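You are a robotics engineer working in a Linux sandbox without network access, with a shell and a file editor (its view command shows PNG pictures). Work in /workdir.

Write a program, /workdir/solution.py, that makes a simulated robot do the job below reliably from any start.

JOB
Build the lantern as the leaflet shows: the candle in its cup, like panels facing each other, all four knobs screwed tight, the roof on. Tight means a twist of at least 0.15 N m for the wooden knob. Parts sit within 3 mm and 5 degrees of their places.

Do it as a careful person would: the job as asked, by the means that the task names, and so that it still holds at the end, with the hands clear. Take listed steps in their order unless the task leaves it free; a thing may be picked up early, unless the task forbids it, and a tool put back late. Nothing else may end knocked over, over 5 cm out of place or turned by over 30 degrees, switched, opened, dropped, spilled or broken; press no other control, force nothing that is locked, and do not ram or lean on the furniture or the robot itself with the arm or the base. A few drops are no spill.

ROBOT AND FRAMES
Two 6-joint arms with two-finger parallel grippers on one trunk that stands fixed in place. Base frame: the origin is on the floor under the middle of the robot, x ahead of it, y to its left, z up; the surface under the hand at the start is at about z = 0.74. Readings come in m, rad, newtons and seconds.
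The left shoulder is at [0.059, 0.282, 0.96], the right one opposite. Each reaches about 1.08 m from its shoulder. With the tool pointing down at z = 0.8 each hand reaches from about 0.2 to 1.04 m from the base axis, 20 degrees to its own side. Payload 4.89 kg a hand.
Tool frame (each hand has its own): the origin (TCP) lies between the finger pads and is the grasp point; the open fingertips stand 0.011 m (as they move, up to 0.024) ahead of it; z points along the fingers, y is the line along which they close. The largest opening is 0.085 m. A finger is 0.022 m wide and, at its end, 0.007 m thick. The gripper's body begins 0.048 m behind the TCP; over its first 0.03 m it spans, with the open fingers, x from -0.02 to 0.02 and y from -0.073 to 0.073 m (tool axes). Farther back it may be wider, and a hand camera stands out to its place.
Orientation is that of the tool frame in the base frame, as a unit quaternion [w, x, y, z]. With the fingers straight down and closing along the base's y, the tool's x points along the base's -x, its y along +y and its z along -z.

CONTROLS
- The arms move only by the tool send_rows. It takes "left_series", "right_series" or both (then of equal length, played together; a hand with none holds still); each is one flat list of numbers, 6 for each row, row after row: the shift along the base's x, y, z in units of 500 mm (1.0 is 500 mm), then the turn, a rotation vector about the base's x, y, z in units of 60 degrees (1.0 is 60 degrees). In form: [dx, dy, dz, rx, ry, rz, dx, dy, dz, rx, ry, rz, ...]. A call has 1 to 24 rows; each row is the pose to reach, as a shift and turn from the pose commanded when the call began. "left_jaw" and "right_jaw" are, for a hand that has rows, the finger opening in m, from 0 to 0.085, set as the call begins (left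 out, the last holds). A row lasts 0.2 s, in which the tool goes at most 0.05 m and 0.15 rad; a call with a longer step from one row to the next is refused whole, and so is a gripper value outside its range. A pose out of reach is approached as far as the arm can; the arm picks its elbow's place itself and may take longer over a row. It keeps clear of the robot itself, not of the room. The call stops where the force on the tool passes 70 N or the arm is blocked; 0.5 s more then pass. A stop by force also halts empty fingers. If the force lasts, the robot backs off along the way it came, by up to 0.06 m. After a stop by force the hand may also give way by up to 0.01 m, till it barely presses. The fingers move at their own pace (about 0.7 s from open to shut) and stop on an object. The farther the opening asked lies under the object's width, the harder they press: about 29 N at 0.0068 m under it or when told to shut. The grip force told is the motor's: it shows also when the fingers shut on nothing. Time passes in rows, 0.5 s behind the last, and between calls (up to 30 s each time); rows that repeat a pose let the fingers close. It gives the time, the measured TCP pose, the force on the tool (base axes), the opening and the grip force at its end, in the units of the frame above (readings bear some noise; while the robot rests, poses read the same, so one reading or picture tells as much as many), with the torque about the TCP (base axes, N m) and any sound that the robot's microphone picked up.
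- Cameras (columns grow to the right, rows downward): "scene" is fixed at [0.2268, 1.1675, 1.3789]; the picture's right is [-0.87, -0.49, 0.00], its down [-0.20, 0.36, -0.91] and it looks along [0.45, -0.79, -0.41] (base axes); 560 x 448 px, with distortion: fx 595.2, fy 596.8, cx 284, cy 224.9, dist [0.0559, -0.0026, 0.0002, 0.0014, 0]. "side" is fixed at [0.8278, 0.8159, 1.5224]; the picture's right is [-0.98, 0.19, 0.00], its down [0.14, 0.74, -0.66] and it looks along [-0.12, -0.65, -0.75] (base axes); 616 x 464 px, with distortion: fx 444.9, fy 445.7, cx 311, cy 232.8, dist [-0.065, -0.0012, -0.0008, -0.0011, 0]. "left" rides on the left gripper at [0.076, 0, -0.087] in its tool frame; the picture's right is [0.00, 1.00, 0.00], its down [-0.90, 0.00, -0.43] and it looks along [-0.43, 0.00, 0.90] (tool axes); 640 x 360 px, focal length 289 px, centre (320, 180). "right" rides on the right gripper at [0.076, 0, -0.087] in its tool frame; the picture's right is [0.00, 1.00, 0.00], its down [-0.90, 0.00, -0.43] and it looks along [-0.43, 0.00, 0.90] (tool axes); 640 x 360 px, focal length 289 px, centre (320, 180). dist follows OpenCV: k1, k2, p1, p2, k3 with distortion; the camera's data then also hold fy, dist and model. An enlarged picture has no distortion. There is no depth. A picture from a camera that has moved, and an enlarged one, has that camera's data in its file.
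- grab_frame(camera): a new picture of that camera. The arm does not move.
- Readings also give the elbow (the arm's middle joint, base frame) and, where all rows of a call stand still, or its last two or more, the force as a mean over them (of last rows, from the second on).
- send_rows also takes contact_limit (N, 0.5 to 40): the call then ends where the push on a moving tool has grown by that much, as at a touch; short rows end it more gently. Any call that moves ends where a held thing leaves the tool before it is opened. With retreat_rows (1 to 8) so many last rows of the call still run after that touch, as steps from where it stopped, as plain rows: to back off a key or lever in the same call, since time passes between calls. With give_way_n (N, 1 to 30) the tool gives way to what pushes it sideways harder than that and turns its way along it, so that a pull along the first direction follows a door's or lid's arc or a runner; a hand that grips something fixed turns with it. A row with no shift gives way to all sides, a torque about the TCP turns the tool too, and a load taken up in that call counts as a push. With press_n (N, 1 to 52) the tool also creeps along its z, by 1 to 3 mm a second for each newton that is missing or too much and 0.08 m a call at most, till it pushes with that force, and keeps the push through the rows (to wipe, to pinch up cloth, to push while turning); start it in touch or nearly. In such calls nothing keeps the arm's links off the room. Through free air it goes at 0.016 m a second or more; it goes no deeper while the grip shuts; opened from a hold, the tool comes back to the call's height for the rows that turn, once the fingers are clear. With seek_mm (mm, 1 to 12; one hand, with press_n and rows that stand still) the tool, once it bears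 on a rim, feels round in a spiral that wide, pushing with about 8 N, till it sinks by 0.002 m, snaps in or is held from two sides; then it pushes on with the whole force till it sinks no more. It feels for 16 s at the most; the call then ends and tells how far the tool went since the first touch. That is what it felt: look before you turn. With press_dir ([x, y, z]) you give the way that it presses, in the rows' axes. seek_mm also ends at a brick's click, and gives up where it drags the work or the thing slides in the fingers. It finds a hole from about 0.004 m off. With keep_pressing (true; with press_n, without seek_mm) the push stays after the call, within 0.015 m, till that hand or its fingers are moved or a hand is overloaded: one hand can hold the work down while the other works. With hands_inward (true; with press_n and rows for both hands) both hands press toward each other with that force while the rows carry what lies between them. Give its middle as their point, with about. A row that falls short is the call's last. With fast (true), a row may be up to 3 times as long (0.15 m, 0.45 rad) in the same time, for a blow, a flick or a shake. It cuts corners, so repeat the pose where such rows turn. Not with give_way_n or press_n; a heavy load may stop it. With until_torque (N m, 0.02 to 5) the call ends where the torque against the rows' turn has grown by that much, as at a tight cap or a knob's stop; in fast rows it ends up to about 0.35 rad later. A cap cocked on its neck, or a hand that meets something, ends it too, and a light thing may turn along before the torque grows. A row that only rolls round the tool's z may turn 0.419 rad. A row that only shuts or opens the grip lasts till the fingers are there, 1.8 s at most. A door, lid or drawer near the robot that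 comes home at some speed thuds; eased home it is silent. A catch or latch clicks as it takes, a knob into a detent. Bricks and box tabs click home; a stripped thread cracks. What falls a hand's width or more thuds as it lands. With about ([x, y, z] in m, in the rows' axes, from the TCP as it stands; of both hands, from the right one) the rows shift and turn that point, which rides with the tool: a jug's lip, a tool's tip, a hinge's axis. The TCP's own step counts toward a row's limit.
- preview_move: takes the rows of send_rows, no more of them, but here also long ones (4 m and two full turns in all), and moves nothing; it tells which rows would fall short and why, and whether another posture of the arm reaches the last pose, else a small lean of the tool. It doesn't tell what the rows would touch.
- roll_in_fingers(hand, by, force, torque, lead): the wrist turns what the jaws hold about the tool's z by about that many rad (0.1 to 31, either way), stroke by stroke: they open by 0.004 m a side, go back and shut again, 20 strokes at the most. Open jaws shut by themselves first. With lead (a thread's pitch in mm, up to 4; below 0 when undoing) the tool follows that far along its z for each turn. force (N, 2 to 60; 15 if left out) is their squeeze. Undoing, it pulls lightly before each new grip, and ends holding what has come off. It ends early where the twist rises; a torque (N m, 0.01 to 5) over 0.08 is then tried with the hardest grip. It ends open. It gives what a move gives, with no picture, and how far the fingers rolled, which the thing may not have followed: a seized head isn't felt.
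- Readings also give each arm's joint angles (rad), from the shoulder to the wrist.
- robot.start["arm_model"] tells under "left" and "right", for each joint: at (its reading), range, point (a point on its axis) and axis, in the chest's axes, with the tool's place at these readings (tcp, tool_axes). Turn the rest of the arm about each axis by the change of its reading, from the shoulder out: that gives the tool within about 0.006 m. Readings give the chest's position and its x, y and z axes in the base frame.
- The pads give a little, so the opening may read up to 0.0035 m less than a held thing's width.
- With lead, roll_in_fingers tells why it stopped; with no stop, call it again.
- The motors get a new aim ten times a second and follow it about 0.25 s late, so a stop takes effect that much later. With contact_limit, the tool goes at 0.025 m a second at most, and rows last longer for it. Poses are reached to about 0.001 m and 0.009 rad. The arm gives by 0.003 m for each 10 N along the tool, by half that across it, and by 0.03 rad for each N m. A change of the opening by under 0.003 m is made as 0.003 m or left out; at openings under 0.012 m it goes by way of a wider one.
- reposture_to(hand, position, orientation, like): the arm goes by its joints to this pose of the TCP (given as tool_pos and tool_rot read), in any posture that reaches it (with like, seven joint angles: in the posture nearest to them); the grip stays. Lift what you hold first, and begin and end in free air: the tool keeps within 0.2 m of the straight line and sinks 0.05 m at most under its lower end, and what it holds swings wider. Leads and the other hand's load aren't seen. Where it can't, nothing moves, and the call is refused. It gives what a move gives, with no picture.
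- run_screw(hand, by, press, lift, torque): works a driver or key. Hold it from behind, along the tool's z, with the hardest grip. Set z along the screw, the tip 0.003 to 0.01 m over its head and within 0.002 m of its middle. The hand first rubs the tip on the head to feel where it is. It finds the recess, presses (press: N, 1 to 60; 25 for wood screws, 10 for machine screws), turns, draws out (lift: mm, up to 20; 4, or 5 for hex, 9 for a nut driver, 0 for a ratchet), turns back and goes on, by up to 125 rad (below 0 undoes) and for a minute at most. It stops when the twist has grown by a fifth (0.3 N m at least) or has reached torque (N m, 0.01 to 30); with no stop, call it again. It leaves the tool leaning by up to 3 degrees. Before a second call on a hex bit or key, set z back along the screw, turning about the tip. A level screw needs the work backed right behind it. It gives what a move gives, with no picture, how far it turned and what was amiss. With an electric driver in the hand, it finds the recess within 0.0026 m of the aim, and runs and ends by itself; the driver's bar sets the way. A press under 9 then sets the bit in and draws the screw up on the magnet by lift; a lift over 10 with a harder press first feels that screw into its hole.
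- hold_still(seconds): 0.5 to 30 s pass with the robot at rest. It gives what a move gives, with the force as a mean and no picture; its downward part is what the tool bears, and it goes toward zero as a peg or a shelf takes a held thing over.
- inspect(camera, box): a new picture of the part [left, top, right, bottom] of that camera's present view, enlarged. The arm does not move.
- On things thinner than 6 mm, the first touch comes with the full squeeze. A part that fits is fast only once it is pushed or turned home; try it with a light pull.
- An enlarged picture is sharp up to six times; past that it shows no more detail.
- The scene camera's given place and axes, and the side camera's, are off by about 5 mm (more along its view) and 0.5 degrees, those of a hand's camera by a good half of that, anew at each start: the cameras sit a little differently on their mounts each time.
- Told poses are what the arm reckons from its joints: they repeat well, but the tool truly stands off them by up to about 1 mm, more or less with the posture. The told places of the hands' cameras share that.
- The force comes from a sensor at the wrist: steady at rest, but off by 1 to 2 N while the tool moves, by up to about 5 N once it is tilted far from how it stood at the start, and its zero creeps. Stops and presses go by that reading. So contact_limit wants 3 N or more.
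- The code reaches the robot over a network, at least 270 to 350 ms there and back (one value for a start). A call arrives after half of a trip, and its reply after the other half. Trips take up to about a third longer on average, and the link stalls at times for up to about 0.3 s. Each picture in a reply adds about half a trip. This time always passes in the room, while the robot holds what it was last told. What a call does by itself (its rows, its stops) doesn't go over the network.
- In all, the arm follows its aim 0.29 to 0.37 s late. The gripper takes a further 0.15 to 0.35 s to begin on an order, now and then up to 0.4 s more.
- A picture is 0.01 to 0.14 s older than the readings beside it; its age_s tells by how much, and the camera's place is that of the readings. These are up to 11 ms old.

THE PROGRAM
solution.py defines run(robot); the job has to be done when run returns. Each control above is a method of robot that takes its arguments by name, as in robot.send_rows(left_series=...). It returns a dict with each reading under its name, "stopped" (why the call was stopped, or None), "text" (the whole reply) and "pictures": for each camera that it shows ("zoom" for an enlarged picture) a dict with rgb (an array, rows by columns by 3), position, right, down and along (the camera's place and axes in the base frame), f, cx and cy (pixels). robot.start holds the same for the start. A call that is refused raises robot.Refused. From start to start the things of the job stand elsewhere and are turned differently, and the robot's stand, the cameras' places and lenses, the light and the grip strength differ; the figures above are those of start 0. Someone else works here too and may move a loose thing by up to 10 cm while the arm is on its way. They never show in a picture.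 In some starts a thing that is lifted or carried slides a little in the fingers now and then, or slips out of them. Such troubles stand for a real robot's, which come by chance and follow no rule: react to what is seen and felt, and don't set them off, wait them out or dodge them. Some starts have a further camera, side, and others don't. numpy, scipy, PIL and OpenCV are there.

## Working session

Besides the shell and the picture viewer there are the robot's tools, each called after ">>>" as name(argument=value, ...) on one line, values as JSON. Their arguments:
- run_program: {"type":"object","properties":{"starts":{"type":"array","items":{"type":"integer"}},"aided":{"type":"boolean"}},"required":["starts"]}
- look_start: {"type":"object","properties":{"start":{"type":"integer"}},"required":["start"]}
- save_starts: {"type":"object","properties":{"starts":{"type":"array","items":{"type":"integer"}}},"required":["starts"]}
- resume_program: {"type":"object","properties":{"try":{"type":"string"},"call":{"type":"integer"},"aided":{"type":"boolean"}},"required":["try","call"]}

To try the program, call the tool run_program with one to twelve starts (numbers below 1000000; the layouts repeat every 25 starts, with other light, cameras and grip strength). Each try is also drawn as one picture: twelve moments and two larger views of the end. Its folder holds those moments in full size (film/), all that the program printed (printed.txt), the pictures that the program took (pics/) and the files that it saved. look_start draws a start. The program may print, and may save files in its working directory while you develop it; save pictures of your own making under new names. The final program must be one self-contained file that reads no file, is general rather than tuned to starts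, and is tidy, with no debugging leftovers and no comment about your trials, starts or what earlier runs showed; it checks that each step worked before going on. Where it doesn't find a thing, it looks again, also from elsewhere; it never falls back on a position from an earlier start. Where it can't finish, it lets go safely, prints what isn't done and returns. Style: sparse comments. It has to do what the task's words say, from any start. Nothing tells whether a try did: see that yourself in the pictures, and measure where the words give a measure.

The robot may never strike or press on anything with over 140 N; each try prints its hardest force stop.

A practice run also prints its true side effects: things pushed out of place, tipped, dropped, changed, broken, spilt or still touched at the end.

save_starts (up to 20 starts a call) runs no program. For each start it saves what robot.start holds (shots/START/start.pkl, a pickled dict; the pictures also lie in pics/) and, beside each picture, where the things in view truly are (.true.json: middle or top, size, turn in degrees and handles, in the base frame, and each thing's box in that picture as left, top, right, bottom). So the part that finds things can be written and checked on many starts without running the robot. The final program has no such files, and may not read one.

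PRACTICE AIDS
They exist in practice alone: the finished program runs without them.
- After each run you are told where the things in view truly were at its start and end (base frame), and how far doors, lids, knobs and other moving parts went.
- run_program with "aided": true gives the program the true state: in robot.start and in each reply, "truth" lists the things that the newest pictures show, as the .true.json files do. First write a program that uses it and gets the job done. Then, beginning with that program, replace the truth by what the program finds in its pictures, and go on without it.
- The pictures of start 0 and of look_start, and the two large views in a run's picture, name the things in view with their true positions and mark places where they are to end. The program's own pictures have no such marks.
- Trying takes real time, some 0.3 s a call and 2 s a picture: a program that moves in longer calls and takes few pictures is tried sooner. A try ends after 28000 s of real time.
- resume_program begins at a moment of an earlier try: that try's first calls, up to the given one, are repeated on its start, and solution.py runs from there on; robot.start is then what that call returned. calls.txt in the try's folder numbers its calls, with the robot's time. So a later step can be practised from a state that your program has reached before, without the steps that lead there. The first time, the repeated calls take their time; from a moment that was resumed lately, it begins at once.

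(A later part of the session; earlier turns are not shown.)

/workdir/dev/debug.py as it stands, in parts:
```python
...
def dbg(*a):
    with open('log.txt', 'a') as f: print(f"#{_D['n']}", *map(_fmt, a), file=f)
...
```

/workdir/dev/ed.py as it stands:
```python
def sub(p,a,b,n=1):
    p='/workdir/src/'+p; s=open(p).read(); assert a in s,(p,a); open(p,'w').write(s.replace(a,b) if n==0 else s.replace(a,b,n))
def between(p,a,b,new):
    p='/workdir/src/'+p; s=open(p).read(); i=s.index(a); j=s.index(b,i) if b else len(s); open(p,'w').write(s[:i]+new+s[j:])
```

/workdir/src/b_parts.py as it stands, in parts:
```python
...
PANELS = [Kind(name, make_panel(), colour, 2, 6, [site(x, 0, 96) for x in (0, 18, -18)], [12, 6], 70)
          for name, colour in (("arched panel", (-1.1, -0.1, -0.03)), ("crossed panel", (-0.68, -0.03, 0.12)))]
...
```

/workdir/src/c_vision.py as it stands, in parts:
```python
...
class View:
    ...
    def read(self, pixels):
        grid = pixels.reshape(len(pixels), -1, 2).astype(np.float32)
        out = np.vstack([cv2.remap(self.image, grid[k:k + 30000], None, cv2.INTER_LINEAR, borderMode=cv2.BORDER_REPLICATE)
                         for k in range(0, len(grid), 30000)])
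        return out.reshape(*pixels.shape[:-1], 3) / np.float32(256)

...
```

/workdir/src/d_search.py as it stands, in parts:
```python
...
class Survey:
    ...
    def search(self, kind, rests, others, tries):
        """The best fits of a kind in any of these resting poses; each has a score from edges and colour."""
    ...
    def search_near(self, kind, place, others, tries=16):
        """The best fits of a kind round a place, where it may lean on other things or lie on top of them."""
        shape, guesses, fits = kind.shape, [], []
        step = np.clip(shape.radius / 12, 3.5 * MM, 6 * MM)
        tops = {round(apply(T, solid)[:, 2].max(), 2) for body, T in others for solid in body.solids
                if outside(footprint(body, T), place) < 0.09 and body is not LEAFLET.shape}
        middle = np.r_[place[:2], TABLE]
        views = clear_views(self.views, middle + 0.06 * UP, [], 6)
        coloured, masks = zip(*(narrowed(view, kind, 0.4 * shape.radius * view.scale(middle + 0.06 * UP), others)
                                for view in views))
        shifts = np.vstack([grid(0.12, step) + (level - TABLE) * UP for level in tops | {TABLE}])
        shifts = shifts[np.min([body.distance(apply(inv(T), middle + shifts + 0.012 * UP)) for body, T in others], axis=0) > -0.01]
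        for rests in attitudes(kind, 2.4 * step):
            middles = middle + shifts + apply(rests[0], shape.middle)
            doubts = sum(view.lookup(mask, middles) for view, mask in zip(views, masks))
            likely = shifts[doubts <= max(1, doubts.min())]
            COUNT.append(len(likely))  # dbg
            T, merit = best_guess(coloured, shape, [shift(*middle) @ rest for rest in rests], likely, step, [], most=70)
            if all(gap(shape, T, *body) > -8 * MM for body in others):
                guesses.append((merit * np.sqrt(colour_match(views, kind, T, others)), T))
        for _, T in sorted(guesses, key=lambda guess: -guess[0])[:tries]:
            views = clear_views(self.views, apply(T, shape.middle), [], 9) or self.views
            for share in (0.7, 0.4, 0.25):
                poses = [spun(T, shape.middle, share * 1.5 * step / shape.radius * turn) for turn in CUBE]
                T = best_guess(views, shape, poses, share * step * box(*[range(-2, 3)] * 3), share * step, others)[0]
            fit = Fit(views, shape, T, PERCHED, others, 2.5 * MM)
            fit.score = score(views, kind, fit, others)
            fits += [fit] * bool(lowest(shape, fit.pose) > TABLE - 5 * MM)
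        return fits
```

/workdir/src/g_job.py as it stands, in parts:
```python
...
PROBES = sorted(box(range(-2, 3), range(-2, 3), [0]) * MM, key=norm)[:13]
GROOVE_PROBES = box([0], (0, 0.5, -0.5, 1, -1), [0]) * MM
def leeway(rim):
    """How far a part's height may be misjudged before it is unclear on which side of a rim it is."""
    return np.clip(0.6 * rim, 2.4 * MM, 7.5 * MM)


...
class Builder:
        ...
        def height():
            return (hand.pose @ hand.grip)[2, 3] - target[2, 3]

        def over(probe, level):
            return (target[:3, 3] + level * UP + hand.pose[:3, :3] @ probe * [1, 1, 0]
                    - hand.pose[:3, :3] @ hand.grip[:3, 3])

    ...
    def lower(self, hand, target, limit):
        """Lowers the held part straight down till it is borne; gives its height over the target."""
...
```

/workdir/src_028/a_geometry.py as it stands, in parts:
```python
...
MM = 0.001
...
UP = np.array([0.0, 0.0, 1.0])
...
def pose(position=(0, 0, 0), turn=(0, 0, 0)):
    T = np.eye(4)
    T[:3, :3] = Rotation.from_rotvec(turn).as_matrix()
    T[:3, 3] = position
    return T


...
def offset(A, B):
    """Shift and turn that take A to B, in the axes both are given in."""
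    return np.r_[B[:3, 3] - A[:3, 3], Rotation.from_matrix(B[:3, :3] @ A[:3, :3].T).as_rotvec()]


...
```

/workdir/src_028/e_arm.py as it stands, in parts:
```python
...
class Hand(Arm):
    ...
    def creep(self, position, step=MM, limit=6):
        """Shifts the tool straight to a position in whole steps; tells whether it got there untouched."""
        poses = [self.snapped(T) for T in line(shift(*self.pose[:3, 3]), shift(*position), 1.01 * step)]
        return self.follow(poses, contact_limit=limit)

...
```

```bash
cd /workdir && sed -n 330,640p src/g_job.py
```

```text
    def position_base(self):
        """Draws the base to where both hands can work on it, clearing its way first."""
        scene = self.scene
        for _ in range(20):
            base = scene.base
            if scene.stretch(self.hands, np.r_[base.pose[:2, 3], heading(base.pose)]) < 0.6:
                return
            pull = scene.plan_base(self.hands)
            if not pull:
                return
            hand, grasp, poses, way, blockers = pull
            dbg('base', hand.name, base.pose @ grasp, poses[0], poses[-1], way[-1], [b.kind.name for b in blockers])  # dbg
            if blockers:
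                plan = self.carry(blockers[0], lambda: self.plan_aside(blockers[0], [(base.shape, T) for T in way]))
                self.set_down(plan.hand, plan.target)
            elif self.close_in(hand, base, grasp, 0.022):
                self.take(hand, base, grasp, 0.008)
                hand.move([raised(T @ grasp, 0.008) for T in subdivided(poses, 0.008)])
                hand.move(line(hand.pose, poses[-1] @ grasp, 0.002))
                self.release(hand, 0.07)
                scene.put(base, poses[-1])
                self.measure_lantern([hand.look()], 0.03, 20 * DEG, least=0.25)

    # ------------------------------------------------ building in

    def open_seats(self, kind):
        seats = STEPS[kind].seats
        rivals = self.scene.built(*(PANELS if kind in PANELS else [kind]))
        free = [S for S in seats if all(norm(S[:2, 3] - other.seat[:2, 3]) > 0.02 for other in rivals)]
        if kind in PANELS:
            for twin in self.scene.built(kind):
                free = [S for S in free if norm(S[:2, 3] + twin.seat[:2, 3]) < 0.02]
        return [S @ turn for S in free for turn in kind.turns]

    def hover(self, kind):
        return (STEPS[kind].rims[0] + 26) * MM

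    def plan_building(self, thing):
        targets = [self.scene.base.pose @ seat for seat in self.open_seats(thing.kind)]
        return self.scene.plan(self.hands, thing, targets, self.hover(thing.kind), upright=thing.kind is KNOB)

    def build_in(self, kind):
        """Takes one more part of this kind to its seat, by way of the table where one move won't do."""
        scene = self.scene
        loose = sorted(scene.loose(kind), key=lambda t: min(norm(t.pose[:2, 3] - h.shoulder[:2]) for h in self.hands))
        if not loose:
            raise Trouble(f"no {kind.name} is found")
        thing = loose[0]
        thing.moves += 1
        if thing.moves > 5:
            raise Trouble(f"the {kind.name} cannot be brought to the lantern")
        rehearsal = kind is FRAME and thing.spread is RESTING and self.plan_building(thing)
        if rehearsal:
            # The held frame hides the lantern from the hand's camera.
            self.travel(rehearsal.hand, raised(rehearsal.target @ rehearsal.grasp, rehearsal.hover))
            self.measure_lantern([rehearsal.hand.look()])
        plan = self.carry(thing, lambda: self.plan_righting(thing) if thing.fallen else (
            self.plan_building(thing) or self.plan_aside(thing, then=lambda: self.plan_building(thing))))
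        if lowest(thing.shape, plan.target) < TABLE + 0.01:
            thing.spread = RESTING
            self.set_down(plan.hand, plan.target)
        else:
            self.insert(plan.hand, inv(scene.base.pose) @ plan.target)

    def aim(self, hand, seat):
        """Looks at the held part and at what it fits into; gives the pose where the part is to sit, or None."""
        scene, thing = self.scene, hand.held
        step = STEPS[thing.kind]
        hand.move([hand.pose])
        wide = hand.look()
        rim, held = raised(scene.base.pose @ seat, step.rims[0] * MM), hand.pose @ hand.grip
        foot = thing.shape.vertices * [1, 1, 0]
        near = [hand.close_up(wide, np.vstack([apply(rim, foot), apply(held, thing.shape.vertices)]))]
        if thing.kind in PANELS:
            corner = foot[norm(apply(held, foot) - wide.camera[:3, 3]).argmin()] + square(0.04, 0)
            near.append(hand.close_up(wide, np.vstack([apply(rim, corner), apply(held, corner)])))
        self.measure_grip(hand, near)
        self.measure_lantern([wide], slack=3.5 * MM * (thing.kind is FRAME))
        if thing.kind is KNOB:
            expected = scene.base.pose @ seat
            fit = locate(near, STUB, expected, 4 * MM, 0, [(thing.shape, hand.pose @ hand.grip)], IN_PLACE)
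            dbg('  near', offset(expected, fit.pose), 'q %.2f n %d' % (fit.quality, fit.count))  # dbg
            dbg_draw('near', near, [(STUB, fit.pose)], [])  # dbg
            least = 0.5 if norm(offset(expected, fit.pose)[:2]) < 1.5 * MM else 0.62
            return fit.pose if fit.quality > least and fit.count > 40 else None
        hosts = [scene.base] if step.host is BASE else [
            part for part in scene.built(step.host) if norm(part.seat[:2, 3] - seat[:2, 3]) < 0.08]
        shape = joined([(host.shape, inv(scene.base.pose) @ host.pose) for host in hosts])
        fit = Fit(near, shape, scene.base.pose, IN_PLACE, self.surroundings(*hosts), 1.2 * MM)
        dbg('  near', offset(scene.base.pose @ seat, fit.pose @ seat), 'q %.2f n %d' % (fit.quality, fit.count))  # dbg
        dbg_draw('near', near[::-1], [(shape, fit.pose)], self.surroundings(*hosts))  # dbg
        return (fit.pose if fit.quality > 0.3 else scene.base.pose) @ seat

    def pass_rim(self, hand, target, rim):
        """Lowers the held part past a rim, trying a step to each side where it bears on it; tells whether it is in."""
        def height():
            return (hand.pose @ hand.grip)[2, 3] - target[2, 3]

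        def over(probe, level):
            return (target[:3, 3] + level * UP + hand.pose[:3, :3] @ probe * [1, 1, 0]
                    - hand.pose[:3, :3] @ hand.grip[:3, 3])

        level = rim + 3 * MM
        for probe in GROOVE_PROBES if hand.held.kind in PANELS else PROBES:
            if height() < level - MM:
                hand.creep(hand.pose[:3, 3] + (level - height()) * UP, 2 * MM, 15)
            hand.creep(over(probe, level), 6 * MM, 9)
            dbg('  over', offset(target, hand.pose @ hand.grip))  # dbg
            hand.creep(over(probe, rim - 11 * MM), limit=6)
            dbg('  probe', probe / MM, 'below rim %.1f' % ((rim - height()) / MM), 'ok' if height() < rim - leeway(rim) else 'no')  # dbg
            if height() < rim - leeway(rim):
                return True
            level = max(height(), rim) + 3.5 * MM
        return False

    def lower(self, hand, target, limit):
        """Lowers the held part straight down till it is borne; gives its height over the target."""
        for step, above in ((6 * MM, 5 * MM), (MM, -8 * MM)):
            drop = (hand.pose @ hand.grip)[2, 3] - target[2, 3] - above
            if drop > 0 and not hand.creep(hand.pose[:3, 3] - drop * UP, step, limit):
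                break
        dbg('  lowered', offset(target, hand.pose @ hand.grip))  # dbg
        return (hand.pose @ hand.grip)[2, 3] - target[2, 3]

    def slide_in(self, hand, target, rims):
        """Brings the held part past the rims and down to the target, easing it where it jams; tells whether it is home."""
        free = hand.force
        if not all(self.pass_rim(hand, target, rim * MM) for rim in rims):
            return False
        if rims and rims[-1] < 8:
            return True
        least, stuck = np.inf, 0
        while stuck < 4:
            height = self.lower(hand, target, 7 + 3 * stuck)
            if height < (8 if stuck else 3) * MM:
                return True
            stuck = 1 + stuck * (height > least - 4 * MM)
            least = min(least, height)
            push = (hand.force - free) * [1, 1, 0]
            hand.creep(hand.pose[:3, 3] + 2 * MM * UP + (norm(push) > 1.2) * MM * push / max(norm(push), 1), limit=20)
        return False

    def insert(self, hand, seat):
        scene, thing = self.scene, hand.held
        kind, hover = thing.kind, self.hover(thing.kind)
        for twist in (0, 0.4, -0.4, 0, 0.7, -0.7):
            self.travel(hand, raised(scene.base.pose @ seat @ inv(hand.grip), hover))
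            target = self.aim(hand, seat)
            if target is None:
                hover += 4 * MM
                continue
            if kind is KNOB:
                self.screw(hand, target)
                break
            target = target @ rot_z(twist * DEG)
            if not kind.shape.period:
                target = target @ rot_z(heading(inv(target) @ hand.pose @ hand.grip))
            hand.square_up(target @ inv(hand.grip))
            if self.slide_in(hand, target, STEPS[kind].rims):
                self.release(hand, 0.05)
                break
            self.withdraw(hand, target[2, 3] + hover - (hand.pose @ hand.grip)[2, 3])
        else:
            raise Trouble(f"the {kind.name} does not go in")
        self.check_seat(hand, thing, seat)

    def screw(self, hand, target):
        """Sets the held knob on its rod and turns it down till it is tight."""
        tip = raised(target, STEPS[KNOB].rims[0] * MM)
        for level in (12 * MM, 5 * MM):
            hand.creep(tip[:3, 3] + level * UP - hand.pose[:3, :3] @ hand.grip[:3, 3], 6 * MM)
        self.lower(hand, tip, 4)
        knob, hand.held = hand.held, None
        self.scene.put(knob, target)
        self.tighten(hand, knob)

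    def tighten(self, hand, knob):
        """Turns the knob between the fingers till the wrist feels the twist, setting the hand square on it in between."""
        start = hand.pose
        for turn in (10, 31, 31, 31, 31):
            hand.note(self.robot.roll_in_fingers(hand=hand.name, by=turn, force=15, torque=TIGHT, lead=THREAD_PITCH))
            dbg(hand, 'roll', offset(knob.pose, hand.pose)[:3].round(4))  # dbg
            slipping = re.search(r"about ([0-9.]+) N m", hand.stopped or "")
            knob.tight = float(slipping[1]) >= 0.8 * TIGHT if slipping else "twist" in (hand.stopped or "")
            if knob.tight or hand.opening < KNOB.width / 2:
                break
            hand.move(line(hand.pose, shift(*knob.pose[:3, 3] + KNOB_HOLD * UP) @ rot_z(heading(hand.pose @ DOWN)) @ DOWN))
        hand.move(line(hand.pose, raised(hand.pose, 0.04), 0.02))
        hand.move(line(hand.pose, raised(start, 0.045)))
        if not knob.tight:
            raise Trouble("a knob does not get tight")

    def retighten(self, knob):
        def grasps():
            return [(hand, shift(*knob.pose[:3, 3] + KNOB_HOLD * UP) @ rot_z(turn * DEG) @ DOWN)
                    for hand in self.hands for turn in (0, 90, -90)]

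        choice = np.argmin([hand.strain(raised(T, 0.04)) for hand, T in grasps()])
        hand, T = grasps()[choice]
        self.travel(hand, hand.pulled_in(raised(T, 0.04)), KNOB.width + 0.014)
        self.measure_lantern([hand.look()])
        hand.move(line(hand.pose, grasps()[choice][1], 0.01), contact_limit=6)
        self.tighten(hand, knob)

    def fit_seat(self, views, kind, seat, others):
        """Looks for a part at a seat; gives the fit, and whether it shows the part sitting there."""
        target, rim = self.scene.base.pose @ seat, STEPS[kind].rims[-1] * MM
        swing = kind.shape.period / 2 * (kind is KNOB)
        fit, high = (locate(views, kind.shape, raised(target, up), 2 * MM, swing, others, SEATED) for up in (0, min(rim, 0.015)))
        fit = high if high.quality > 1.1 * fit.quality else fit
        error = offset(target, fit.pose)
        dbg('  check', kind.name, error, 'q %.2f %.2f n %d' % (fit.quality, high.quality, fit.count))  # dbg
        dbg_draw('check', views[::-1], [(kind.shape, fit.pose)], others)  # dbg
        return fit, (fit.quality > 0.4 and fit.count > 20 and norm(error[:2]) < 3 * MM and error[2] < leeway(rim)
                     and norm(error[3:5]) < 3 * DEG)

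    def check_seat(self, hand, thing, seat):
        """Looks whether a part that was let go sits in its place, in doubt from other sides too."""
        scene, above, views = self.scene, hand.pose, []
        for turn in (0, 50, -50):
            goal = hand.pulled_in(moved(above, [0, 0, 0.02, 0, 0, turn * DEG]))
            if turn and np.isfinite(hand.strain(goal)):
                self.travel(hand, goal)
            wide = hand.look()
            views.append(hand.close_up(wide, apply(scene.base.pose @ seat, thing.shape.vertices)))
            thing.seat = seat
            try:
                self.measure_lantern([wide])
            finally:
                thing.seat = None
            fit, seated = self.fit_seat(views, thing.kind, seat, self.surroundings(thing))
            if seated:
                return scene.seat(thing, seat, fit.pose)
        raise Trouble(f"the {thing.kind.name} does not sit in its place")

    # ------------------------------------------------ the whole

    def withdraw(self, hand, height):
        if height > 0:
            hand.follow(line(hand.pose, hand.pulled_in(raised(hand.pose, height)), 0.01), contact_limit=20)

    def recover(self):
        """Leaves both hands empty and above everything; what is held goes back to where it was taken from."""
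        for hand in self.hands:
            if hand.held and hand.held.kind is BASE:
                hand.follow(line(hand.pose, raised(hand.pose, -0.004), 0.002))
                hand.held = None
            if hand.held:
                self.withdraw(hand, CRUISE - lowest(hand.held.shape, hand.pose @ hand.grip))
                self.set_down(hand, hand.held.pose, anyhow=True)
            elif lowest(fingers(0), hand.pose) < CRUISE:
                hand.set_jaw(hand.opening + 0.01)
                self.withdraw(hand, CRUISE - lowest(fingers(0), hand.pose))

    def stand_clear(self):
        """Lets go and parks both hands; what cannot be taken back is lowered onto what lies under it."""
            self.recover()
        for hand in self.hands:
                if hand.held:
                    self.lower(hand, shift(z=TABLE), 5)
                    self.release(hand, 0.05)
                self.park(hand)

    def build(self):
        self.survey()
        if not self.scene.built(POST):
            self.position_base()
        for knob in self.scene.built(KNOB):
            if not knob.tight:
                self.retighten(knob)
        while self.due():
            self.build_in(self.due())

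    def work(self):
        """Builds on after each setback from what a new survey shows, as long as that leads anywhere."""
        setbacks = 0
        while setbacks < SETBACKS:
            done = len(self.scene.built(*STEPS))
            try:
                self.recover()
                self.build()
                break
            except GivingUp as reason:
                print("Giving up:", reason)
                break
            except Exception as trouble:
                print("Setback:", trouble)
                dbg('SETBACK', trouble if isinstance(trouble, Trouble) else traceback.format_exc())  # dbg
                setbacks = 1 + setbacks * (len(self.scene.built(*STEPS)) == done)
        self.stand_clear()
        self.report()

    def report(self):
        shortfalls = [(f"{kind.name}: not built in", kind.count - len(self.scene.built(kind))) for kind in STEPS]
        shortfalls.append(("knob: not tight", sum(not knob.tight for knob in self.scene.built(KNOB))))
        undone = [f"{what} ({count})" for what, count in shortfalls if count]
        print("Not done - " + "; ".join(undone) if undone else "The lantern is built.")


def run(robot):
    return dbg_run(Builder(robot))  # dbg
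    Builder(robot).work()
```

```bash
cd /workdir && grep -n -E "probe|SETBACK|plan " runs/030_start78/log.txt | head -80; cat sm.py; cat lg.py; cat dev/debug.py
```

```text
89:#53 plan cup left (950.3 20.0 766.2|150.0 t15.0) -> (720.2 11.8 791.8|172.1 t14.9) 1.25
107:#66   probe [0. 0. 0.] below rim 1.6 no
113:#69   probe [-1.  0.  0.] below rim 1.8 no
119:#72   probe [ 0. -1.  0.] below rim 1.8 no
125:#75   probe [0. 1. 0.] below rim 1.6 no
131:#78   probe [1. 0. 0.] below rim 1.7 no
137:#81   probe [-1. -1.  0.] below rim 1.7 no
143:#84   probe [-1.  1.  0.] below rim 1.7 no
149:#87   probe [ 1. -1.  0.] below rim 1.8 no
155:#90   probe [1. 1. 0.] below rim -2.2 no
161:#93   probe [-2.  0.  0.] below rim 1.9 no
167:#96   probe [ 0. -2.  0.] below rim -2.1 no
173:#99   probe [0. 2. 0.] below rim -2.0 no
179:#102   probe [2. 0. 0.] below rim -2.0 no
190:#109   probe [0. 0. 0.] below rim 1.7 no
196:#112   probe [-1.  0.  0.] below rim 1.6 no
202:#115   probe [ 0. -1.  0.] below rim 1.7 no
208:#118   probe [0. 1. 0.] below rim 1.5 no
214:#121   probe [1. 0. 0.] below rim 1.6 no
220:#124   probe [-1. -1.  0.] below rim 1.7 no
226:#127   probe [-1.  1.  0.] below rim 1.9 no
232:#130   probe [ 1. -1.  0.] below rim -2.3 no
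238:#133   probe [1. 1. 0.] below rim -2.1 no
244:#136   probe [-2.  0.  0.] below rim 1.5 no
250:#139   probe [ 0. -2.  0.] below rim -2.3 no
256:#142   probe [0. 2. 0.] below rim 1.6 no
262:#145   probe [2. 0. 0.] below rim -2.4 no
273:#152   probe [0. 0. 0.] below rim 1.8 no
279:#155   probe [-1.  0.  0.] below rim 1.9 no
285:#158   probe [ 0. -1.  0.] below rim 1.8 no
291:#161   probe [0. 1. 0.] below rim 1.8 no
297:#164   probe [1. 0. 0.] below rim -2.1 no
303:#167   probe [-1. -1.  0.] below rim 1.8 no
309:#170   probe [-1.  1.  0.] below rim 1.8 no
315:#173   probe [ 1. -1.  0.] below rim 1.8 no
321:#176   probe [1. 1. 0.] below rim -2.1 no
327:#179   probe [-2.  0.  0.] below rim 1.8 no
333:#182   probe [ 0. -2.  0.] below rim -2.4 no
339:#185   probe [0. 2. 0.] below rim -1.5 no
345:#188   probe [2. 0. 0.] below rim -2.1 no
356:#195   probe [0. 0. 0.] below rim 1.6 no
362:#198   probe [-1.  0.  0.] below rim 1.5 no
368:#201   probe [ 0. -1.  0.] below rim -2.4 no
374:#204   probe [0. 1. 0.] below rim 1.6 no
380:#207   probe [1. 0. 0.] below rim -2.4 no
386:#210   probe [-1. -1.  0.] below rim 1.7 no
392:#213   probe [-1.  1.  0.] below rim 1.6 no
398:#216   probe [ 1. -1.  0.] below rim -2.3 no
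404:#219   probe [1. 1. 0.] below rim -2.3 no
410:#222   probe [-2.  0.  0.] below rim -1.7 no
416:#225   probe [ 0. -2.  0.] below rim -2.4 no
422:#228   probe [0. 2. 0.] below rim -1.2 no
428:#231   probe [2. 0. 0.] below rim -2.5 no
439:#238   probe [0. 0. 0.] below rim 1.6 no
445:#241   probe [-1.  0.  0.] below rim 1.7 no
451:#244   probe [ 0. -1.  0.] below rim -2.2 no
457:#247   probe [0. 1. 0.] below rim 1.7 no
463:#250   probe [1. 0. 0.] below rim -2.3 no
469:#253   probe [-1. -1.  0.] below rim 1.6 no
475:#256   probe [-1.  1.  0.] below rim 1.9 no
481:#259   probe [ 1. -1.  0.] below rim -2.1 no
487:#262   probe [1. 1. 0.] below rim -0.5 no
493:#265   probe [-2.  0.  0.] below rim 1.7 no
499:#268   probe [ 0. -2.  0.] below rim -2.3 no
505:#271   probe [0. 2. 0.] below rim 1.4 no
511:#274   probe [2. 0. 0.] below rim -2.4 no
522:#281   probe [0. 0. 0.] below rim 2.1 no
528:#284   probe [-1.  0.  0.] below rim 2.0 no
534:#287   probe [ 0. -1.  0.] below rim -1.8 no
540:#290   probe [0. 1. 0.] below rim 1.9 no
546:#293   probe [1. 0. 0.] below rim -2.0 no
552:#296   probe [-1. -1.  0.] below rim 0.5 no
558:#299   probe [-1.  1.  0.] below rim 1.9 no
564:#302   probe [ 1. -1.  0.] below rim -1.8 no
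570:#305   probe [1. 1. 0.] below rim -1.9 no
576:#308   probe [-2.  0.  0.] below rim 1.9 no
582:#311   probe [ 0. -2.  0.] below rim -2.0 no
588:#314   probe [0. 2. 0.] below rim 1.9 no
594:#317   probe [2. 0. 0.] below rim -2.0 no
596:#318 SETBACK the cup does not go in
"""sm.py RUN : one-line-per-part summary"""
import sys,glob,re
for d in sorted(glob.glob(f'runs/{sys.argv[1]}_start*'),key=lambda s:int(s.split('start')[1])):
    if len(sys.argv)>2 and d.split('start')[1] not in sys.argv[2:]: continue
    out=''
    for l in open(d+'/log.txt'):
        w=l.split()
        if len(w)<2: continue
        if w[1]=='=====': out+=f' |{w[0]} {w[2][:4]}'
        elif w[1]=='probe': out+='.' if w[-1]=='no' else '+'
        elif w[1]=='lowered' and float(l.split('|')[0].split()[-1])>3: out+='J'
        elif w[1]=='base': out+=' B'
        elif w[1]=='grip':
            v=[float(x) for x in re.findall(r'-?\d+\.\d+',l)]
            if max(map(abs,v[:3]))>2.5 or max(map(abs,v[3:6]))>2.5 or v[6]<0.5: out+=' g'+l[l.index('<'):l.index(' n ')]
        elif w[1]=='check':
            v=[float(x) for x in re.findall(r'-?\d+\.\d+',l)]
            if max(map(abs,v[:3]))>2.3 or v[6]<0.5: out+=' c'+l[l.index('<'):l.index(' n ')]
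        elif w[1]=='SETBACK': out+=f'\n   !!{w[0]} '+' '.join(w[2:])[:90]
        elif 'Error' in l: out+='\n   !!'+l.strip()
        elif w[1]=='TEXT' and ('sound' in l or 'slip' in l or 'left the' in l): out+=f' [{w[0]} '+l[l.index('[')+1:].strip()[:120]
    print(d.split('/')[1],out)
"""lg.py run start [from [to]] [-a]: the dev log without the plain moves (-a: with)"""
import sys,glob,re
a=[x for x in sys.argv[1:] if x!='-a']; d=sorted(glob.glob(f'/workdir/runs/{int(a[0]):03d}_start{a[1]}'))
lo=int(a[2]) if len(a)>2 else 0; hi=int(a[3]) if len(a)>3 else 1e9; n=0
for l in open(d[0]+'/log.txt'):
    m=re.match(r'#(\d+)',l); n=int(m.group(1)) if m else n
    if lo<=n<=hi and 'TEXT ["stopped in row' not in l and ('-a' in sys.argv or (' rows ' not in l and 'found' not in l and ' slot ' not in l and 'TEXT' not in l)):
        print(re.sub(r" rows.*","",l.rstrip()).replace('the force on the tool changed by as much as was asked','touch').replace('np.float64','')[:170])


# ---- development only
import os, resource, pickle, time, traceback
_D = {'n': 0, 'robot': None, 'draw': True}
def _fmt(a):
    if isinstance(a, Hand):
        return f"{a.name[0].upper()} {_fmt(a.pose)} w{a.opening*1000:.1f} F{a.force.round(1).tolist()} T{a.torque.round(2).tolist()}" + (f" STOP[{a.stopped}]" if a.stopped else "")
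    if isinstance(a, np.ndarray) and a.shape == (4, 4):
        tilt = lean(a) / DEG
        return "(%.1f %.1f %.1f|%.1f t%.1f)" % (*a[:3, 3] * 1000, heading(a) / DEG, min(tilt, 180 - tilt) if tilt > 125 else tilt)
    if isinstance(a, np.ndarray) and a.shape == (6,):
        return "<%.2f %.2f %.2f|%.2f %.2f %.2f>" % (*a[:3] * 1000, *a[3:] / DEG)
    return str(a)
def dbg(*a):
    with open('log.txt', 'a') as f: print(f"#{_D['n']}", *map(_fmt, a), file=f)
def dbg_draw(name, views, items, others):
    if not _D['draw']: return
    v = views[0]; im = (v.image // 256).astype(np.uint8)
    for sh, T in items:
        P, _ = visible_outline(v, sh, T, others)
        for p in v.project(apply(T, P)): cv2.circle(im, tuple(np.round(p * 16).astype(int)), 10, (255, 0, 0), -1, cv2.LINE_AA, 4)
    cv2.imwrite(f"d{_D['n']:04d}_{name}.jpg", im[:, :, ::-1])
class _Spy:
    def __init__(s, r): s.r = r; s.start = r.start; s.Refused = r.Refused; s.b = None
    def __getattr__(s, k):
        def call(**kw):
            _D['n'] += 1
            r = getattr(s.r, k)(**kw)
            extra = [l for l in r['text'].split('\n') if not l.startswith(('left', 'right', 'chest', 'clock'))]
            if extra and k not in ('grab_frame', 'inspect'): dbg('TEXT', extra)
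            return r
        return call
def dbg_state(b):
    st = dict(things=[(t.kind.name, t.pose, t.seat) for t in b.scene.things], corners=b.scene.corners, mounts=[h.mount for h in b.hands], n=_D['n'])
    pickle.dump(st, open(f"state{_D['n']:04d}.pkl", 'wb'))
def dbg_restore(b, st):
    kinds = {k.name: k for k in (LEAFLET, RACK, BASE, *STEPS)}
    for name, T, seat in st['things']:
        b.scene.things.append(Thing(kinds[name], np.array(T))); b.scene.things[-1].seat = None if seat is None else np.array(seat); b.scene.things[-1].tight = True
    b.scene.corners = np.array(st['corners']); _D['n'] = st['n']
    for h, m in zip(b.hands, st['mounts']): h.mount[:] = m; b.calibrated.add(h)
    first = b.survey
    def skip(): b.survey = first
    if not RESURVEY: b.survey = skip
def dbg_run(b):
    b.robot = _Spy(b.robot)
    for h in b.hands: h.robot = b.robot
    if RESUME: dbg_restore(b, RESUME)
    dbg_inject(b); inner = b.build_in
    def build_in(kind):
        dbg_state(b); dbg('=====', kind.name, 'cpu %.0f' % time.process_time(), 'rss', resource.getrusage(resource.RUSAGE_SELF).ru_maxrss // 1024); inner(kind)
    b.build_in = build_in
    try:
        b.work()
    except Exception:
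        dbg(traceback.format_exc()); print(traceback.format_exc().splitlines()[-1])
INJECT = {}; RESURVEY = False
def dbg_inject(b):
    """INJECT[start] = [(kind name, nth long carry, share of the level way, tilt deg, tilt heading)]"""
    m = re.search(r'start(\d+)', os.getcwd())
    todo = list(INJECT.get(int(m[1]) if m else None, INJECT.get(None, [])))
    dbg('cwd', os.getcwd(), todo)
    seen = collections.Counter(); move = Hand.move
    def dropping(h, poses, **o):
        if h.held and 'jaw' in o and norm(poses[-1][:2, 3] - h.pose[:2, 3]) > 0.08:
            name = h.held.kind.name; seen[name] += 1
            for ev in todo:
                if ev[:2] == (name, seen[name]):
                    d = np.cumsum([0] + [norm(A[:2, 3] - B[:2, 3]) for A, B in zip(poses, poses[1:])])
                    k = int(np.searchsorted(d, ev[2] * d[-1] if ev[2] > 0 else d[-1] + ev[2]))
                    move(h, poses[:k]); rest = poses[k:k + 4]
                    if ev[3]:
                        T = moved(h.pose, [0, 0, 0, *(ev[3] * DEG * np.r_[heading_vector(ev[4] * DEG), 0])])
                        move(h, line(h.pose, T)); rest = [h.pose] * 3
                    t, h.held = h.held, None
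                    dbg('INJECT', name, h.pose @ h.grip)
                    h.follow(rest, jaw=t.form.width + 0.012); h.held = t; h.set_jaw(0)
        return move(h, poses, **o)
    Hand.move = dropping
```

```bash
cd /workdir && python3 - <<'E'
import re,glob,collections
import numpy as np
# stats of probe depth per kind and rim
res=collections.defaultdict(list)
for f in sorted(glob.glob('runs/02[4-9]_start*/log.txt')+glob.glob('runs/030_start*/log.txt')):
    kind=None; seq=[]
    for l in open(f):
        m=re.search(r' plan (.*?) (left|right) ',l)
        if m: kind=m[1]
        m=re.search(r'probe \[(.*?)\] below rim (\S+) (ok|no)',l)
        if m:
            seq.append(float(m[2]))
            if m[3]=='ok':
                res[kind].append(seq); seq=[]
for k,v in res.items():
    ok=np.array([s[-1] for s in v]); no=np.array([x for s in v for x in s[:-1]])
    print(k,len(v),'ok',np.percentile(ok,[0,2,10,25,50,75,100]).round(1),'no',len(no),np.sort(no).round(1)[:40])
E
```

```text
cup 37 ok [2.7 2.8 2.9 3.1 3.3 3.5 3.8] no 0 []
candle 37 ok [10.2 10.3 10.4 10.6 11.  11.5 11.9] no 0 []
post 295 ok [ 2.6  2.8  3.3  3.6  9.6 11.  12. ] no 20 [-2.8 -1.9 -1.7 -1.6 -1.6 -1.3 -1.  -1.  -0.6 -0.4 -0.4 -0.1  0.7  0.9
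  0.9  0.9  1.2  1.4  1.4  1.5]
arched panel 71 ok [ 9.6  9.8 10.2 10.6 10.9 11.2 12.3] no 75 [-4.9 -4.2 -1.3 -1.2 -1.1 -0.9 -0.9 -0.8 -0.4 -0.3 -0.3 -0.3 -0.2 -0.2
 -0.2 -0.2 -0.2 -0.2 -0.1 -0.1 -0.1 -0.1 -0.1 -0.1 -0.1 -0.  -0.  -0.
  0.   0.   0.  -0.   0.1  0.1  0.1  0.1  0.1  0.1  0.1  0.1]
crossed panel 70 ok [ 7.9  9.8 10.3 10.5 10.9 11.3 12.1] no 63 [-2.3 -2.3 -2.1 -2.  -1.9 -0.7 -0.7 -0.6 -0.5 -0.5 -0.5 -0.5 -0.5 -0.4
 -0.4 -0.3 -0.3 -0.3 -0.3 -0.3 -0.3 -0.3 -0.3 -0.3 -0.2 -0.2 -0.2 -0.1
 -0.1 -0.1 -0.1 -0.  -0.  -0.   0.   0.1  0.1  0.1  0.1  0.1]
top frame 30 ok [ 9.4  9.5 10.  10.3 10.7 11.1 11.8] no 49 [-2.3 -2.2 -2.2 -2.2 -2.1 -2.1 -2.1 -2.1 -2.  -2.  -2.  -1.9 -1.9 -1.7
 -1.6 -1.6 -1.6 -1.6 -1.6 -1.5 -1.5 -1.5 -1.5 -1.5 -1.4 -1.4 -1.4 -1.3
 -1.3 -1.2 -0.8 -0.7 -0.7 -0.6 -0.6 -0.6 -0.5 -0.5 -0.5 -0.5]
roof 27 ok [6.9 7.  7.1 7.2 7.5 7.7 8. ] no 0 []
```

```bash
cd /workdir && python3 lg.py 30 78 50 68 -a; grep -h "grip cup" runs/0{24,26,28,29,30}_start*/log.txt | awk '{print $4,$5,$6,$7,$8,$9,$10,$11,$12,$13}' | head -60
```

```text
#50 L (654.0 3.1 875.8|-173.0 t0.5) w5.6 F[-6.2, -0.8, -1.6] T[0.01, 0.22, 0.02]
#51 L (654.7 3.1 875.4|-172.9 t0.6) w13.9 F[0.9, 0.0, -0.2] T[-0.03, 0.11, 0.01]
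#52 L (655.9 4.1 943.1|-172.9 t0.5) w13.9 F[0.1, 0.2, -0.1] T[-0.03, 0.03, -0.01]
#53   lantern (724.8 11.2 742.0|52.1 t0.1) <-7.58 -1.54 3.21|0.07 0.11 0.34> q 0.57 n 610
#53 ===== cup cpu 33 rss 191
#53 plan cup left (950.3 20.0 766.2|150.0 t15.0) -> (720.2 11.8 791.8|172.1 t14.9) 1.25
#54 L (952.1 20.1 807.8|150.0 t15.0) w67.9 F[0.5, -0.1, 1.3] T[0.02, 0.12, -0.04]
#55   measure cup (952.8 18.1 739.3|-0.0 t0.0) <-1.63 0.42 0.93|-0.01 -0.01 -0.00> q 0.66 n 136
#56 L (950.1 20.4 769.4|150.0 t15.2) w67.9 F[0.2, 0.4, 1.2] T[-0.06, 0.05, -0.03]
#57 L (950.0 20.3 769.2|150.0 t15.2) w50.5 F[0.2, 0.6, 1.2] T[-0.09, 0.06, -0.03]
#57   width 0.0505
#58 L (950.1 20.3 793.9|150.0 t15.2) w50.5 F[-0.1, -0.3, 0.3] T[0.04, 0.0, -0.02]
#59 L (859.1 -66.8 948.1|162.1 t14.4) w50.5 F[1.3, 1.2, 0.5] T[-0.17, 0.22, -0.12]
#60 L (721.4 11.6 867.5|172.3 t15.1) w50.5 F[0.6, 0.3, 1.3] T[-0.06, 0.16, -0.04]
#61 L (721.3 11.7 823.8|171.8 t15.1) w50.5 F[0.1, -0.3, 0.5] T[0.05, 0.04, -0.02]
#62 L (721.3 11.7 823.8|171.8 t15.1) w50.5 F[0.0, -0.3, 0.5] T[0.03, 0.03, -0.03]
#64   grip cup <-1.33 0.01 -1.69|-0.02 -0.19 0.01> q 0.66 0.65 n 110
#64   lantern (727.2 11.9 739.1|52.2 t0.1) <2.39 0.70 -2.89|-0.03 -0.22 0.15> q 0.64 n 377
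#64   near <-0.14 -0.16 0.13|0.02 0.02 -0.22> q 0.55 n 77
#65 L (724.2 12.5 797.5|171.8 t15.1) w50.5 F[0.6, 0.9, 1.0] T[-0.15, 0.15, -0.08]
#65   over <1.45 0.25 8.36|0.10 -0.07 -0.10>
#66 L (723.7 11.8 791.5|171.9 t15.1) w50.5 F[1.1, -0.4, 3.2] T[0.0, 0.14, -0.02] STOP[stopped in row 11 (left hand): touch; the commanded pose now lies on the row's line,
#66   probe [0. 0. 0.] below rim 1.6 no
#67 L (724.9 12.3 795.7|171.8 t15.1) w50.5 F[1.0, -0.3, 0.4] T[0.05, 0.19, -0.03]
#68 L (724.0 12.8 796.5|171.8 t15.1) w50.5 F[0.7, -0.4, 0.3] T[0.04, 0.13, -0.03]
#68   over <1.25 0.55 7.36|0.10 -0.07 -0.10>
<-0.22 0.04 -0.65|0.01 -0.15 0.00> q 0.50 0.50 n 126
<0.42 -0.09 -0.28|0.54 -0.12 0.00> q 0.75 0.75 n 125
<-0.36 -0.02 -0.23|0.00 -0.19 0.00> q 0.73 0.73 n 122
<0.67 0.03 -0.80|-0.05 -0.37 0.00> q 0.70 0.70 n 124
<0.04 0.05 -0.41|-0.13 -0.17 0.00> q 0.57 0.57 n 117
<0.24 0.02 -0.57|-0.06 -0.22 0.00> q 0.73 0.73 n 117
<0.20 -0.01 0.58|-0.00 -0.17 0.00> q 0.73 0.72 n 112
<0.39 -0.01 -0.32|0.04 -0.21 0.00> q 0.71 0.71 n 124
<-0.39 0.01 -1.10|0.00 -0.27 -0.00> q 0.75 0.75 n 108
<0.18 0.02 0.04|-0.00 -0.31 -0.00> q 0.77 0.76 n 122
<-1.24 -0.03 0.95|0.06 -0.36 -0.03> q 0.66 0.66 n 122
<-0.40 -0.02 -0.53|0.23 -0.20 0.00> q 0.70 0.70 n 125
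<0.57 -0.02 -0.44|0.02 -0.24 0.00> q 0.78 0.78 n 121
<0.42 0.02 -0.28|-0.06 -0.20 -0.00> q 0.76 0.75 n 124
<0.71 0.02 0.14|-0.07 -0.43 -0.00> q 0.72 0.72 n 125
<0.62 -0.01 -0.96|-0.06 -0.35 -0.00> q 0.74 0.74 n 124
<-0.19 -0.07 -0.52|0.36 -0.20 0.00> q 0.62 0.62 n 125
<0.12 0.05 -0.07|-0.23 -0.29 0.00> q 0.75 0.75 n 121
<0.22 -0.00 -0.52|0.19 -0.24 -0.00> q 0.75 0.74 n 117
<-0.09 -0.07 -0.09|0.18 -0.28 -0.02> q 0.71 0.70 n 126
<-0.12 -0.03 -0.53|0.03 -0.21 0.00> q 0.71 0.70 n 114
<-0.09 0.07 0.75|-0.09 -0.32 0.05> q 0.60 0.60 n 114
<0.67 0.03 -0.59|-0.23 -0.21 -0.00> q 0.66 0.65 n 122
<-0.15 -0.02 -0.25|-0.10 -0.08 0.00> q 0.65 0.65 n 126
<0.29 -0.04 -0.27|0.12 -0.18 -0.00> q 0.69 0.69 n 115
<1.01 -0.00 -0.31|-0.06 -0.21 0.00> q 0.75 0.74 n 126
<0.20 0.04 -0.29|-0.21 -0.32 -0.00> q 0.74 0.74 n 124
<-0.69 0.02 0.12|-0.07 -0.33 0.00> q 0.71 0.72 n 122
<-0.21 0.04 -0.40|-0.17 -0.32 0.00> q 0.75 0.75 n 123
<-0.24 0.02 -0.60|-0.06 -0.20 0.00> q 0.72 0.71 n 124
<-1.33 0.01 -1.69|-0.02 -0.19 0.01> q 0.66 0.65 n 110
<-0.02 -0.02 0.03|0.03 0.00 -0.01> q 0.66 0.65 n 110
<-0.00 0.00 -0.01|-0.00 -0.00 0.00> q 0.66 0.65 n 110
<0.00 -0.00 -0.02|0.03 0.01 -0.01> q 0.67 0.67 n 110
<-0.07 0.00 0.06|0.05 -0.02 -0.01> q 0.65 0.65 n 110
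<0.04 -0.00 -0.02|-0.05 0.02 0.01> q 0.66 0.65 n 110
<-0.38 0.06 0.38|-0.02 -0.15 0.00> q 0.61 0.61 n 111
<-1.43 -0.00 -1.54|0.00 -0.21 0.00> q 0.69 0.68 n 110
<-0.08 0.01 0.10|-0.01 0.04 0.00> q 0.65 0.65 n 111
<0.02 -0.01 -0.02|0.03 0.05 -0.01> q 0.66 0.66 n 110
<-0.02 -0.01 0.02|0.01 -0.01 -0.00> q 0.65 0.65 n 110
<0.05 0.00 -0.06|-0.01 0.04 0.00> q 0.66 0.66 n 110
<-0.02 0.01 0.00|0.00 0.05 -0.00> q 0.66 0.66 n 110
<-0.35 0.02 0.40|0.01 -0.06 -0.00> q 0.63 0.63 n 111
<-1.57 0.02 -1.53|-0.08 -0.10 0.02> q 0.68 0.67 n 111
<-0.05 0.01 0.05|-0.04 -0.09 0.01> q 0.66 0.66 n 111
<-0.02 0.01 0.03|-0.01 0.16 0.00> q 0.67 0.66 n 111
<0.05 -0.02 -0.10|0.06 0.01 -0.02> q 0.66 0.66 n 111
<0.00 -0.01 0.01|0.02 0.01 -0.01> q 0.67 0.67 n 111
<0.01 0.00 0.05|-0.03 0.27 0.01> q 0.66 0.67 n 111
<-0.27 0.05 0.21|-0.02 -0.27 0.01> q 0.63 0.63 n 111
<2.16 0.01 2.76|-0.05 3.71 0.02> q 0.67 0.67 n 114
<0.08 0.01 0.10|-0.01 0.54 0.00> q 0.67 0.68 n 114
<0.08 0.00 -0.12|0.00 -0.03 -0.00> q 0.68 0.68 n 114
<-0.08 0.01 0.04|-0.04 -0.06 0.02> q 0.67 0.67 n 114
<-0.01 0.02 -0.06|-0.08 -0.10 0.03> q 0.68 0.68 n 114
<0.06 -0.01 -0.01|0.01 0.19 -0.00> q 0.68 0.68 n 114
<-0.42 0.03 0.48|-0.03 -0.30 0.01> q 0.62 0.62 n 114
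<0.41 0.00 -0.57|-0.05 -0.21 -0.00> q 0.67 0.66 n 125
<0.87 0.02 0.04|-0.05 -0.10 -0.00> q 0.74 0.73 n 122
```

```bash
cd /workdir && python3 - <<'E'
import re,glob,collections
import numpy as np
for f in sorted(glob.glob('runs/0[123]*_start*/log.txt')):
    kind=None; seq=[]
    for l in open(f):
        m=re.search(r' plan (.*?) (left|right) ',l)
        if m:
            if kind in('post','cup','roof') and any(x[1]=='no' for x in seq): print(f[5:17],kind,' '.join(f"{a}{'+' if b=='ok' else ''}" for a,b in seq[:16]))
            kind=m[1]; seq=[]
        m=re.search(r'probe \[(.*?)\] below rim (\S+) (ok|no)',l)
        if m: seq.append((float(m[2]),m[3]))
E
```

```text
016_start18/ cup 2.1 0.8 2.5+
016_start9/l cup 1.7 1.4 2.3 0.6 3.7+
017_start25/ cup 2.0 0.9 3.9+
017_start25/ post 0.0 10.6+ 4.0+
024_start37/ post -0.1 10.8+ 4.2+
024_start50/ post -1.0 11.8+ 3.2+
027_start53/ post -0.6 11.3+ 3.6+
029_start73/ post -1.0 10.5+ 3.3+
030_start78/ cup 1.6 1.8 1.8 1.6 1.7 1.7 1.7 1.8 -2.2 1.9 -2.1 -2.0 -2.0 1.7 1.6 1.7
030_start78/ cup 1.5 1.5 -1.8 -2.2 -2.5 -2.2 1.5 -2.2 1.4 1.5 -2.4 -0.4 -2.5 1.7 1.6 1.4
030_start78/ cup 1.7 1.5 1.5 1.5 -1.8 1.5 1.6 -2.4 -2.2 1.6 -2.2 -2.3 -2.3 1.5 1.4 1.6
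030_start82/ post 11.3+ 0.9 3.4+
030_start83/ post 11.1+ -0.4 -0.4 3.8+
```

```bash
cd /workdir && cat dev/ed.py && python3 - <<'E'
exec(open('dev/ed.py').read())
between('g_job.py','''        level = rim + 3 * MM
        for probe in GROOVE''','''    def lower(self''','''        def descend(probe):
            level = max(*stops[-1:], rim) + 3.5 * MM if stops else rim + 3 * MM
            if height() < level - MM:
                hand.creep(hand.pose[:3, 3] + (level - height()) * UP, 2 * MM, 15)
            hand.creep(over(probe, level), 6 * MM, 9)
            dbg('  over', offset(target, hand.pose @ hand.grip))  # dbg
            hand.creep(over(probe, rim - 11 * MM), limit=6)
            dbg('  probe', probe / MM, 'below rim %.1f' % ((rim - height()) / MM), 'ok' if height() < rim - leeway(rim) else 'no')  # dbg
            return height()

        probes, stops = GROOVE_PROBES if hand.held.kind in PANELS else PROBES, []
        for probe in probes:
            stops.append(descend(probe))
            inside = np.clip(max(stops) - MM, rim, rim + 2 * MM) - leeway(rim)
            if min(stops) < inside:
                return stops[-1] < inside or descend(probes[np.argmin(stops)]) < inside
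        return False

''')
sub('g_job.py','level = max(*stops[-1:], rim) + 3.5 * MM if stops else rim + 3 * MM','level = max(height(), rim) + 3.5 * MM if stops else rim + 3 * MM')
sub('d_search.py','            COUNT.append(len(likely))  # dbg\n','')
E
cat /tmp/g85.py; cat dev/perch.py; python3 lg.py 30 85 420 600 | head -120
```

```text
def sub(p,a,b,n=1):
    p='/workdir/src/'+p; s=open(p).read(); assert a in s,(p,a); open(p,'w').write(s.replace(a,b) if n==0 else s.replace(a,b,n))
def between(p,a,b,new):
    p='/workdir/src/'+p; s=open(p).read(); i=s.index(a); j=s.index(b,i) if b else len(s); open(p,'w').write(s[:i]+new+s[j:])
exec(open('/workdir/dev/restock.py').read().split("if __name__")[0])
run='030_start85'; P=callpics(run); M=mounts(run); F=FLAT[CROSSED]; ims=[]
for n in (442,500,560):
    v=View(loadpic(P[n]),M['left'],0.0152).in_tool()
    res=[]
    for g in F.grasps:
        G=inv(g)
        if -G[2,3]>0.2: continue
        _,m=best_guess([v],F.shape,[G],grid(3*MM,MM,(1,0,0),(0,0,1)),MM,[])
        res.append((m,G,_))
    res.sort(key=lambda r:-r[0])
    for m,G,B in res[:4]:
        f=Fit([v],F.shape,B,SWUNG); print(n,round(m,2),'rel tilt %.1f'%(np.arcsin(G[2,2])/DEG),_fmt(offset(G,f.pose)),round(f.quality,2),f.count)
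    ims.append(draw(v,[(F.shape,Fit([v],F.shape,res[0][2],SWUNG).pose)]))
sheet(ims,'m1.png',2)
"""perch.py [case numbers]: search_near on the logged slips"""
exec(open('/workdir/dev/restock.py').read().split("if __name__")[0])
cases=json.load(open('/workdir/dev/cases.json')); KINDS={k.name:k for k in STEPS}
for i in map(int,sys.argv[1:]):
    run,st,end,name,hint=cases[i]; kind=KINDS[name]
    b,sv=setup(run,st,end); sc=b.scene
    L=open(f'/workdir/runs/{run}/log.txt').read()
    plan=re.findall(rf'#(\d+) +measure {name} \((\S+) (\S+) (\S+?)\|',L); plan=[p for p in plan if int(p[0])<end][-1]
    lost=min(sc.loose(kind),key=lambda t:norm(t.pose[:2,3]/MM-np.array(plan[1:3],float))); sc.things.remove(lost)
    if sc.built(*STEPS): b.measure_lantern(sv.views[::-1][:18:2],0.02,5*DEG,least=0.1)
    t0=time.process_time(); COUNT=[]
    fits=sorted(sv.search_near(ASKEW.get(kind,kind),np.array(hint)*MM,sc.bodies()),key=lambda f:-f.score)
    print(i,run,name,'%.0fs'%(time.process_time()-t0),'n%d'%np.mean(COUNT),*[f'{_fmt(f.pose@shift(*kind.shape.middle))} {f.score:.2f} |' for k,f in enumerate(fits) if all(norm(offset(f.pose,g.pose)[:3])>0.004 for g in fits[:k])][:4],flush=True)
    if fits:
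        vs=clear_views(sv.views,apply(fits[0].pose,kind.shape.middle),[],4)
        sheet([draw(v,[(ASKEW.get(kind,kind).shape,fits[0].pose)]) for v in vs],f'/tmp/perch{i}.png',2)
#431   lantern (696.2 -32.2 741.7|-1.9 t0.0) <-0.07 0.03 -0.05|0.08 0.06 0.08> q 0.63 n 8973
#431   check crossed panel <-0.28 2.28 -0.47|0.07 -0.04 1.64> q 0.25 0.26 n 142
#431 ===== crossed panel cpu 197 rss 332
#431 plan crossed panel left (687.9 96.5 777.7|103.1 t40.4) -> (766.2 388.8 795.2|-165.0 t37.5) 1.82
#434   measure crossed panel (740.2 62.4 746.9|-163.9 t77.7) <0.21 2.34 0.21|0.05 0.24 0.18> q 0.46 n 178
#436   width 0.0152
#442   grip crossed panel <10.44 -0.12 14.51|0.00 11.50 -0.06> q 0.78 0.78 n 54
#445   lowered <1.02 0.73 -3.88|-0.05 0.19 -0.07>
#448 ===== crossed panel cpu 198 rss 332
#448 plan crossed panel left (735.0 420.0 848.5|-75.0 t0.0) -> (750.2 -34.0 876.2|88.1 t0.0) 0.08
#450   measure crossed panel (739.7 422.5 740.1|-74.3 t0.0) <4.65 2.54 0.15|-0.00 0.01 0.75> q 0.20 n 107
#450 SETBACK the crossed panel is not where it was
#489   lantern (696.2 -32.4 741.4|-2.0 t0.0) <-0.05 -0.21 -0.36|0.01 0.00 -0.14> q 0.62 n 9476
#489   check crossed panel <2.40 1.65 13.07|-0.02 -0.17 1.86> q 0.29 0.29 n 332
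#489 ===== crossed panel cpu 208 rss 332
#489 plan crossed panel left (690.6 448.3 765.7|-165.5 t52.5) -> (703.8 451.2 795.2|-165.0 t37.5) 2.38
#492   measure crossed panel (648.2 397.2 743.9|105.1 t90.0) <1.43 -0.23 0.28|-0.00 0.00 0.53> q 0.52 n 78
#494   width 0.0152
#500   grip crossed panel <2.59 -0.32 -0.64|-0.17 10.91 -0.16> q 0.56 0.56 n 76
#505   lowered <-0.78 0.03 1.00|0.29 -0.24 -0.06>
#508 ===== crossed panel cpu 209 rss 332
#508 plan crossed panel left (735.0 420.0 848.5|105.0 t0.0) -> (750.2 -34.4 875.9|88.0 t0.0) 0.08
#510   measure crossed panel (736.8 420.0 740.1|104.3 t0.0) <1.78 -0.01 0.13|-0.00 -0.00 -0.68> q 0.27 n 77
#510 SETBACK the crossed panel is not where it was
#549   lantern (696.2 -32.5 741.5|-1.9 t0.0) <0.00 -0.09 0.16|-0.05 0.04 0.10> q 0.63 n 6992
#549   check crossed panel <0.09 2.56 0.99|0.04 -0.13 -0.14> q 0.39 0.35 n 160
#549 ===== crossed panel cpu 218 rss 332
#549 plan crossed panel left (730.2 435.8 765.3|175.1 t52.5) -> (703.8 451.2 795.2|-165.0 t37.5) 2.44
#552   measure crossed panel (672.7 402.3 742.8|86.7 t90.0) <0.77 -0.21 -0.35|-0.01 0.01 1.65> q 0.44 n 85
#554   width 0.0152
#560   grip crossed panel <0.90 0.34 -2.53|-0.58 6.88 0.94> q 0.55 0.55 n 76
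#565   lowered <-1.06 -0.32 1.34|0.02 -0.15 0.00>
#568 ===== crossed panel cpu 220 rss 332
#568 plan crossed panel left (735.0 420.0 848.5|105.0 t0.0) -> (750.3 -34.3 876.0|88.1 t0.0) 0.08
#570   measure crossed panel (737.0 420.2 739.6|104.3 t0.0) <2.00 0.24 -0.41|0.02 0.00 -0.68> q 0.24 n 103
#570 SETBACK the crossed panel is not where it was
```

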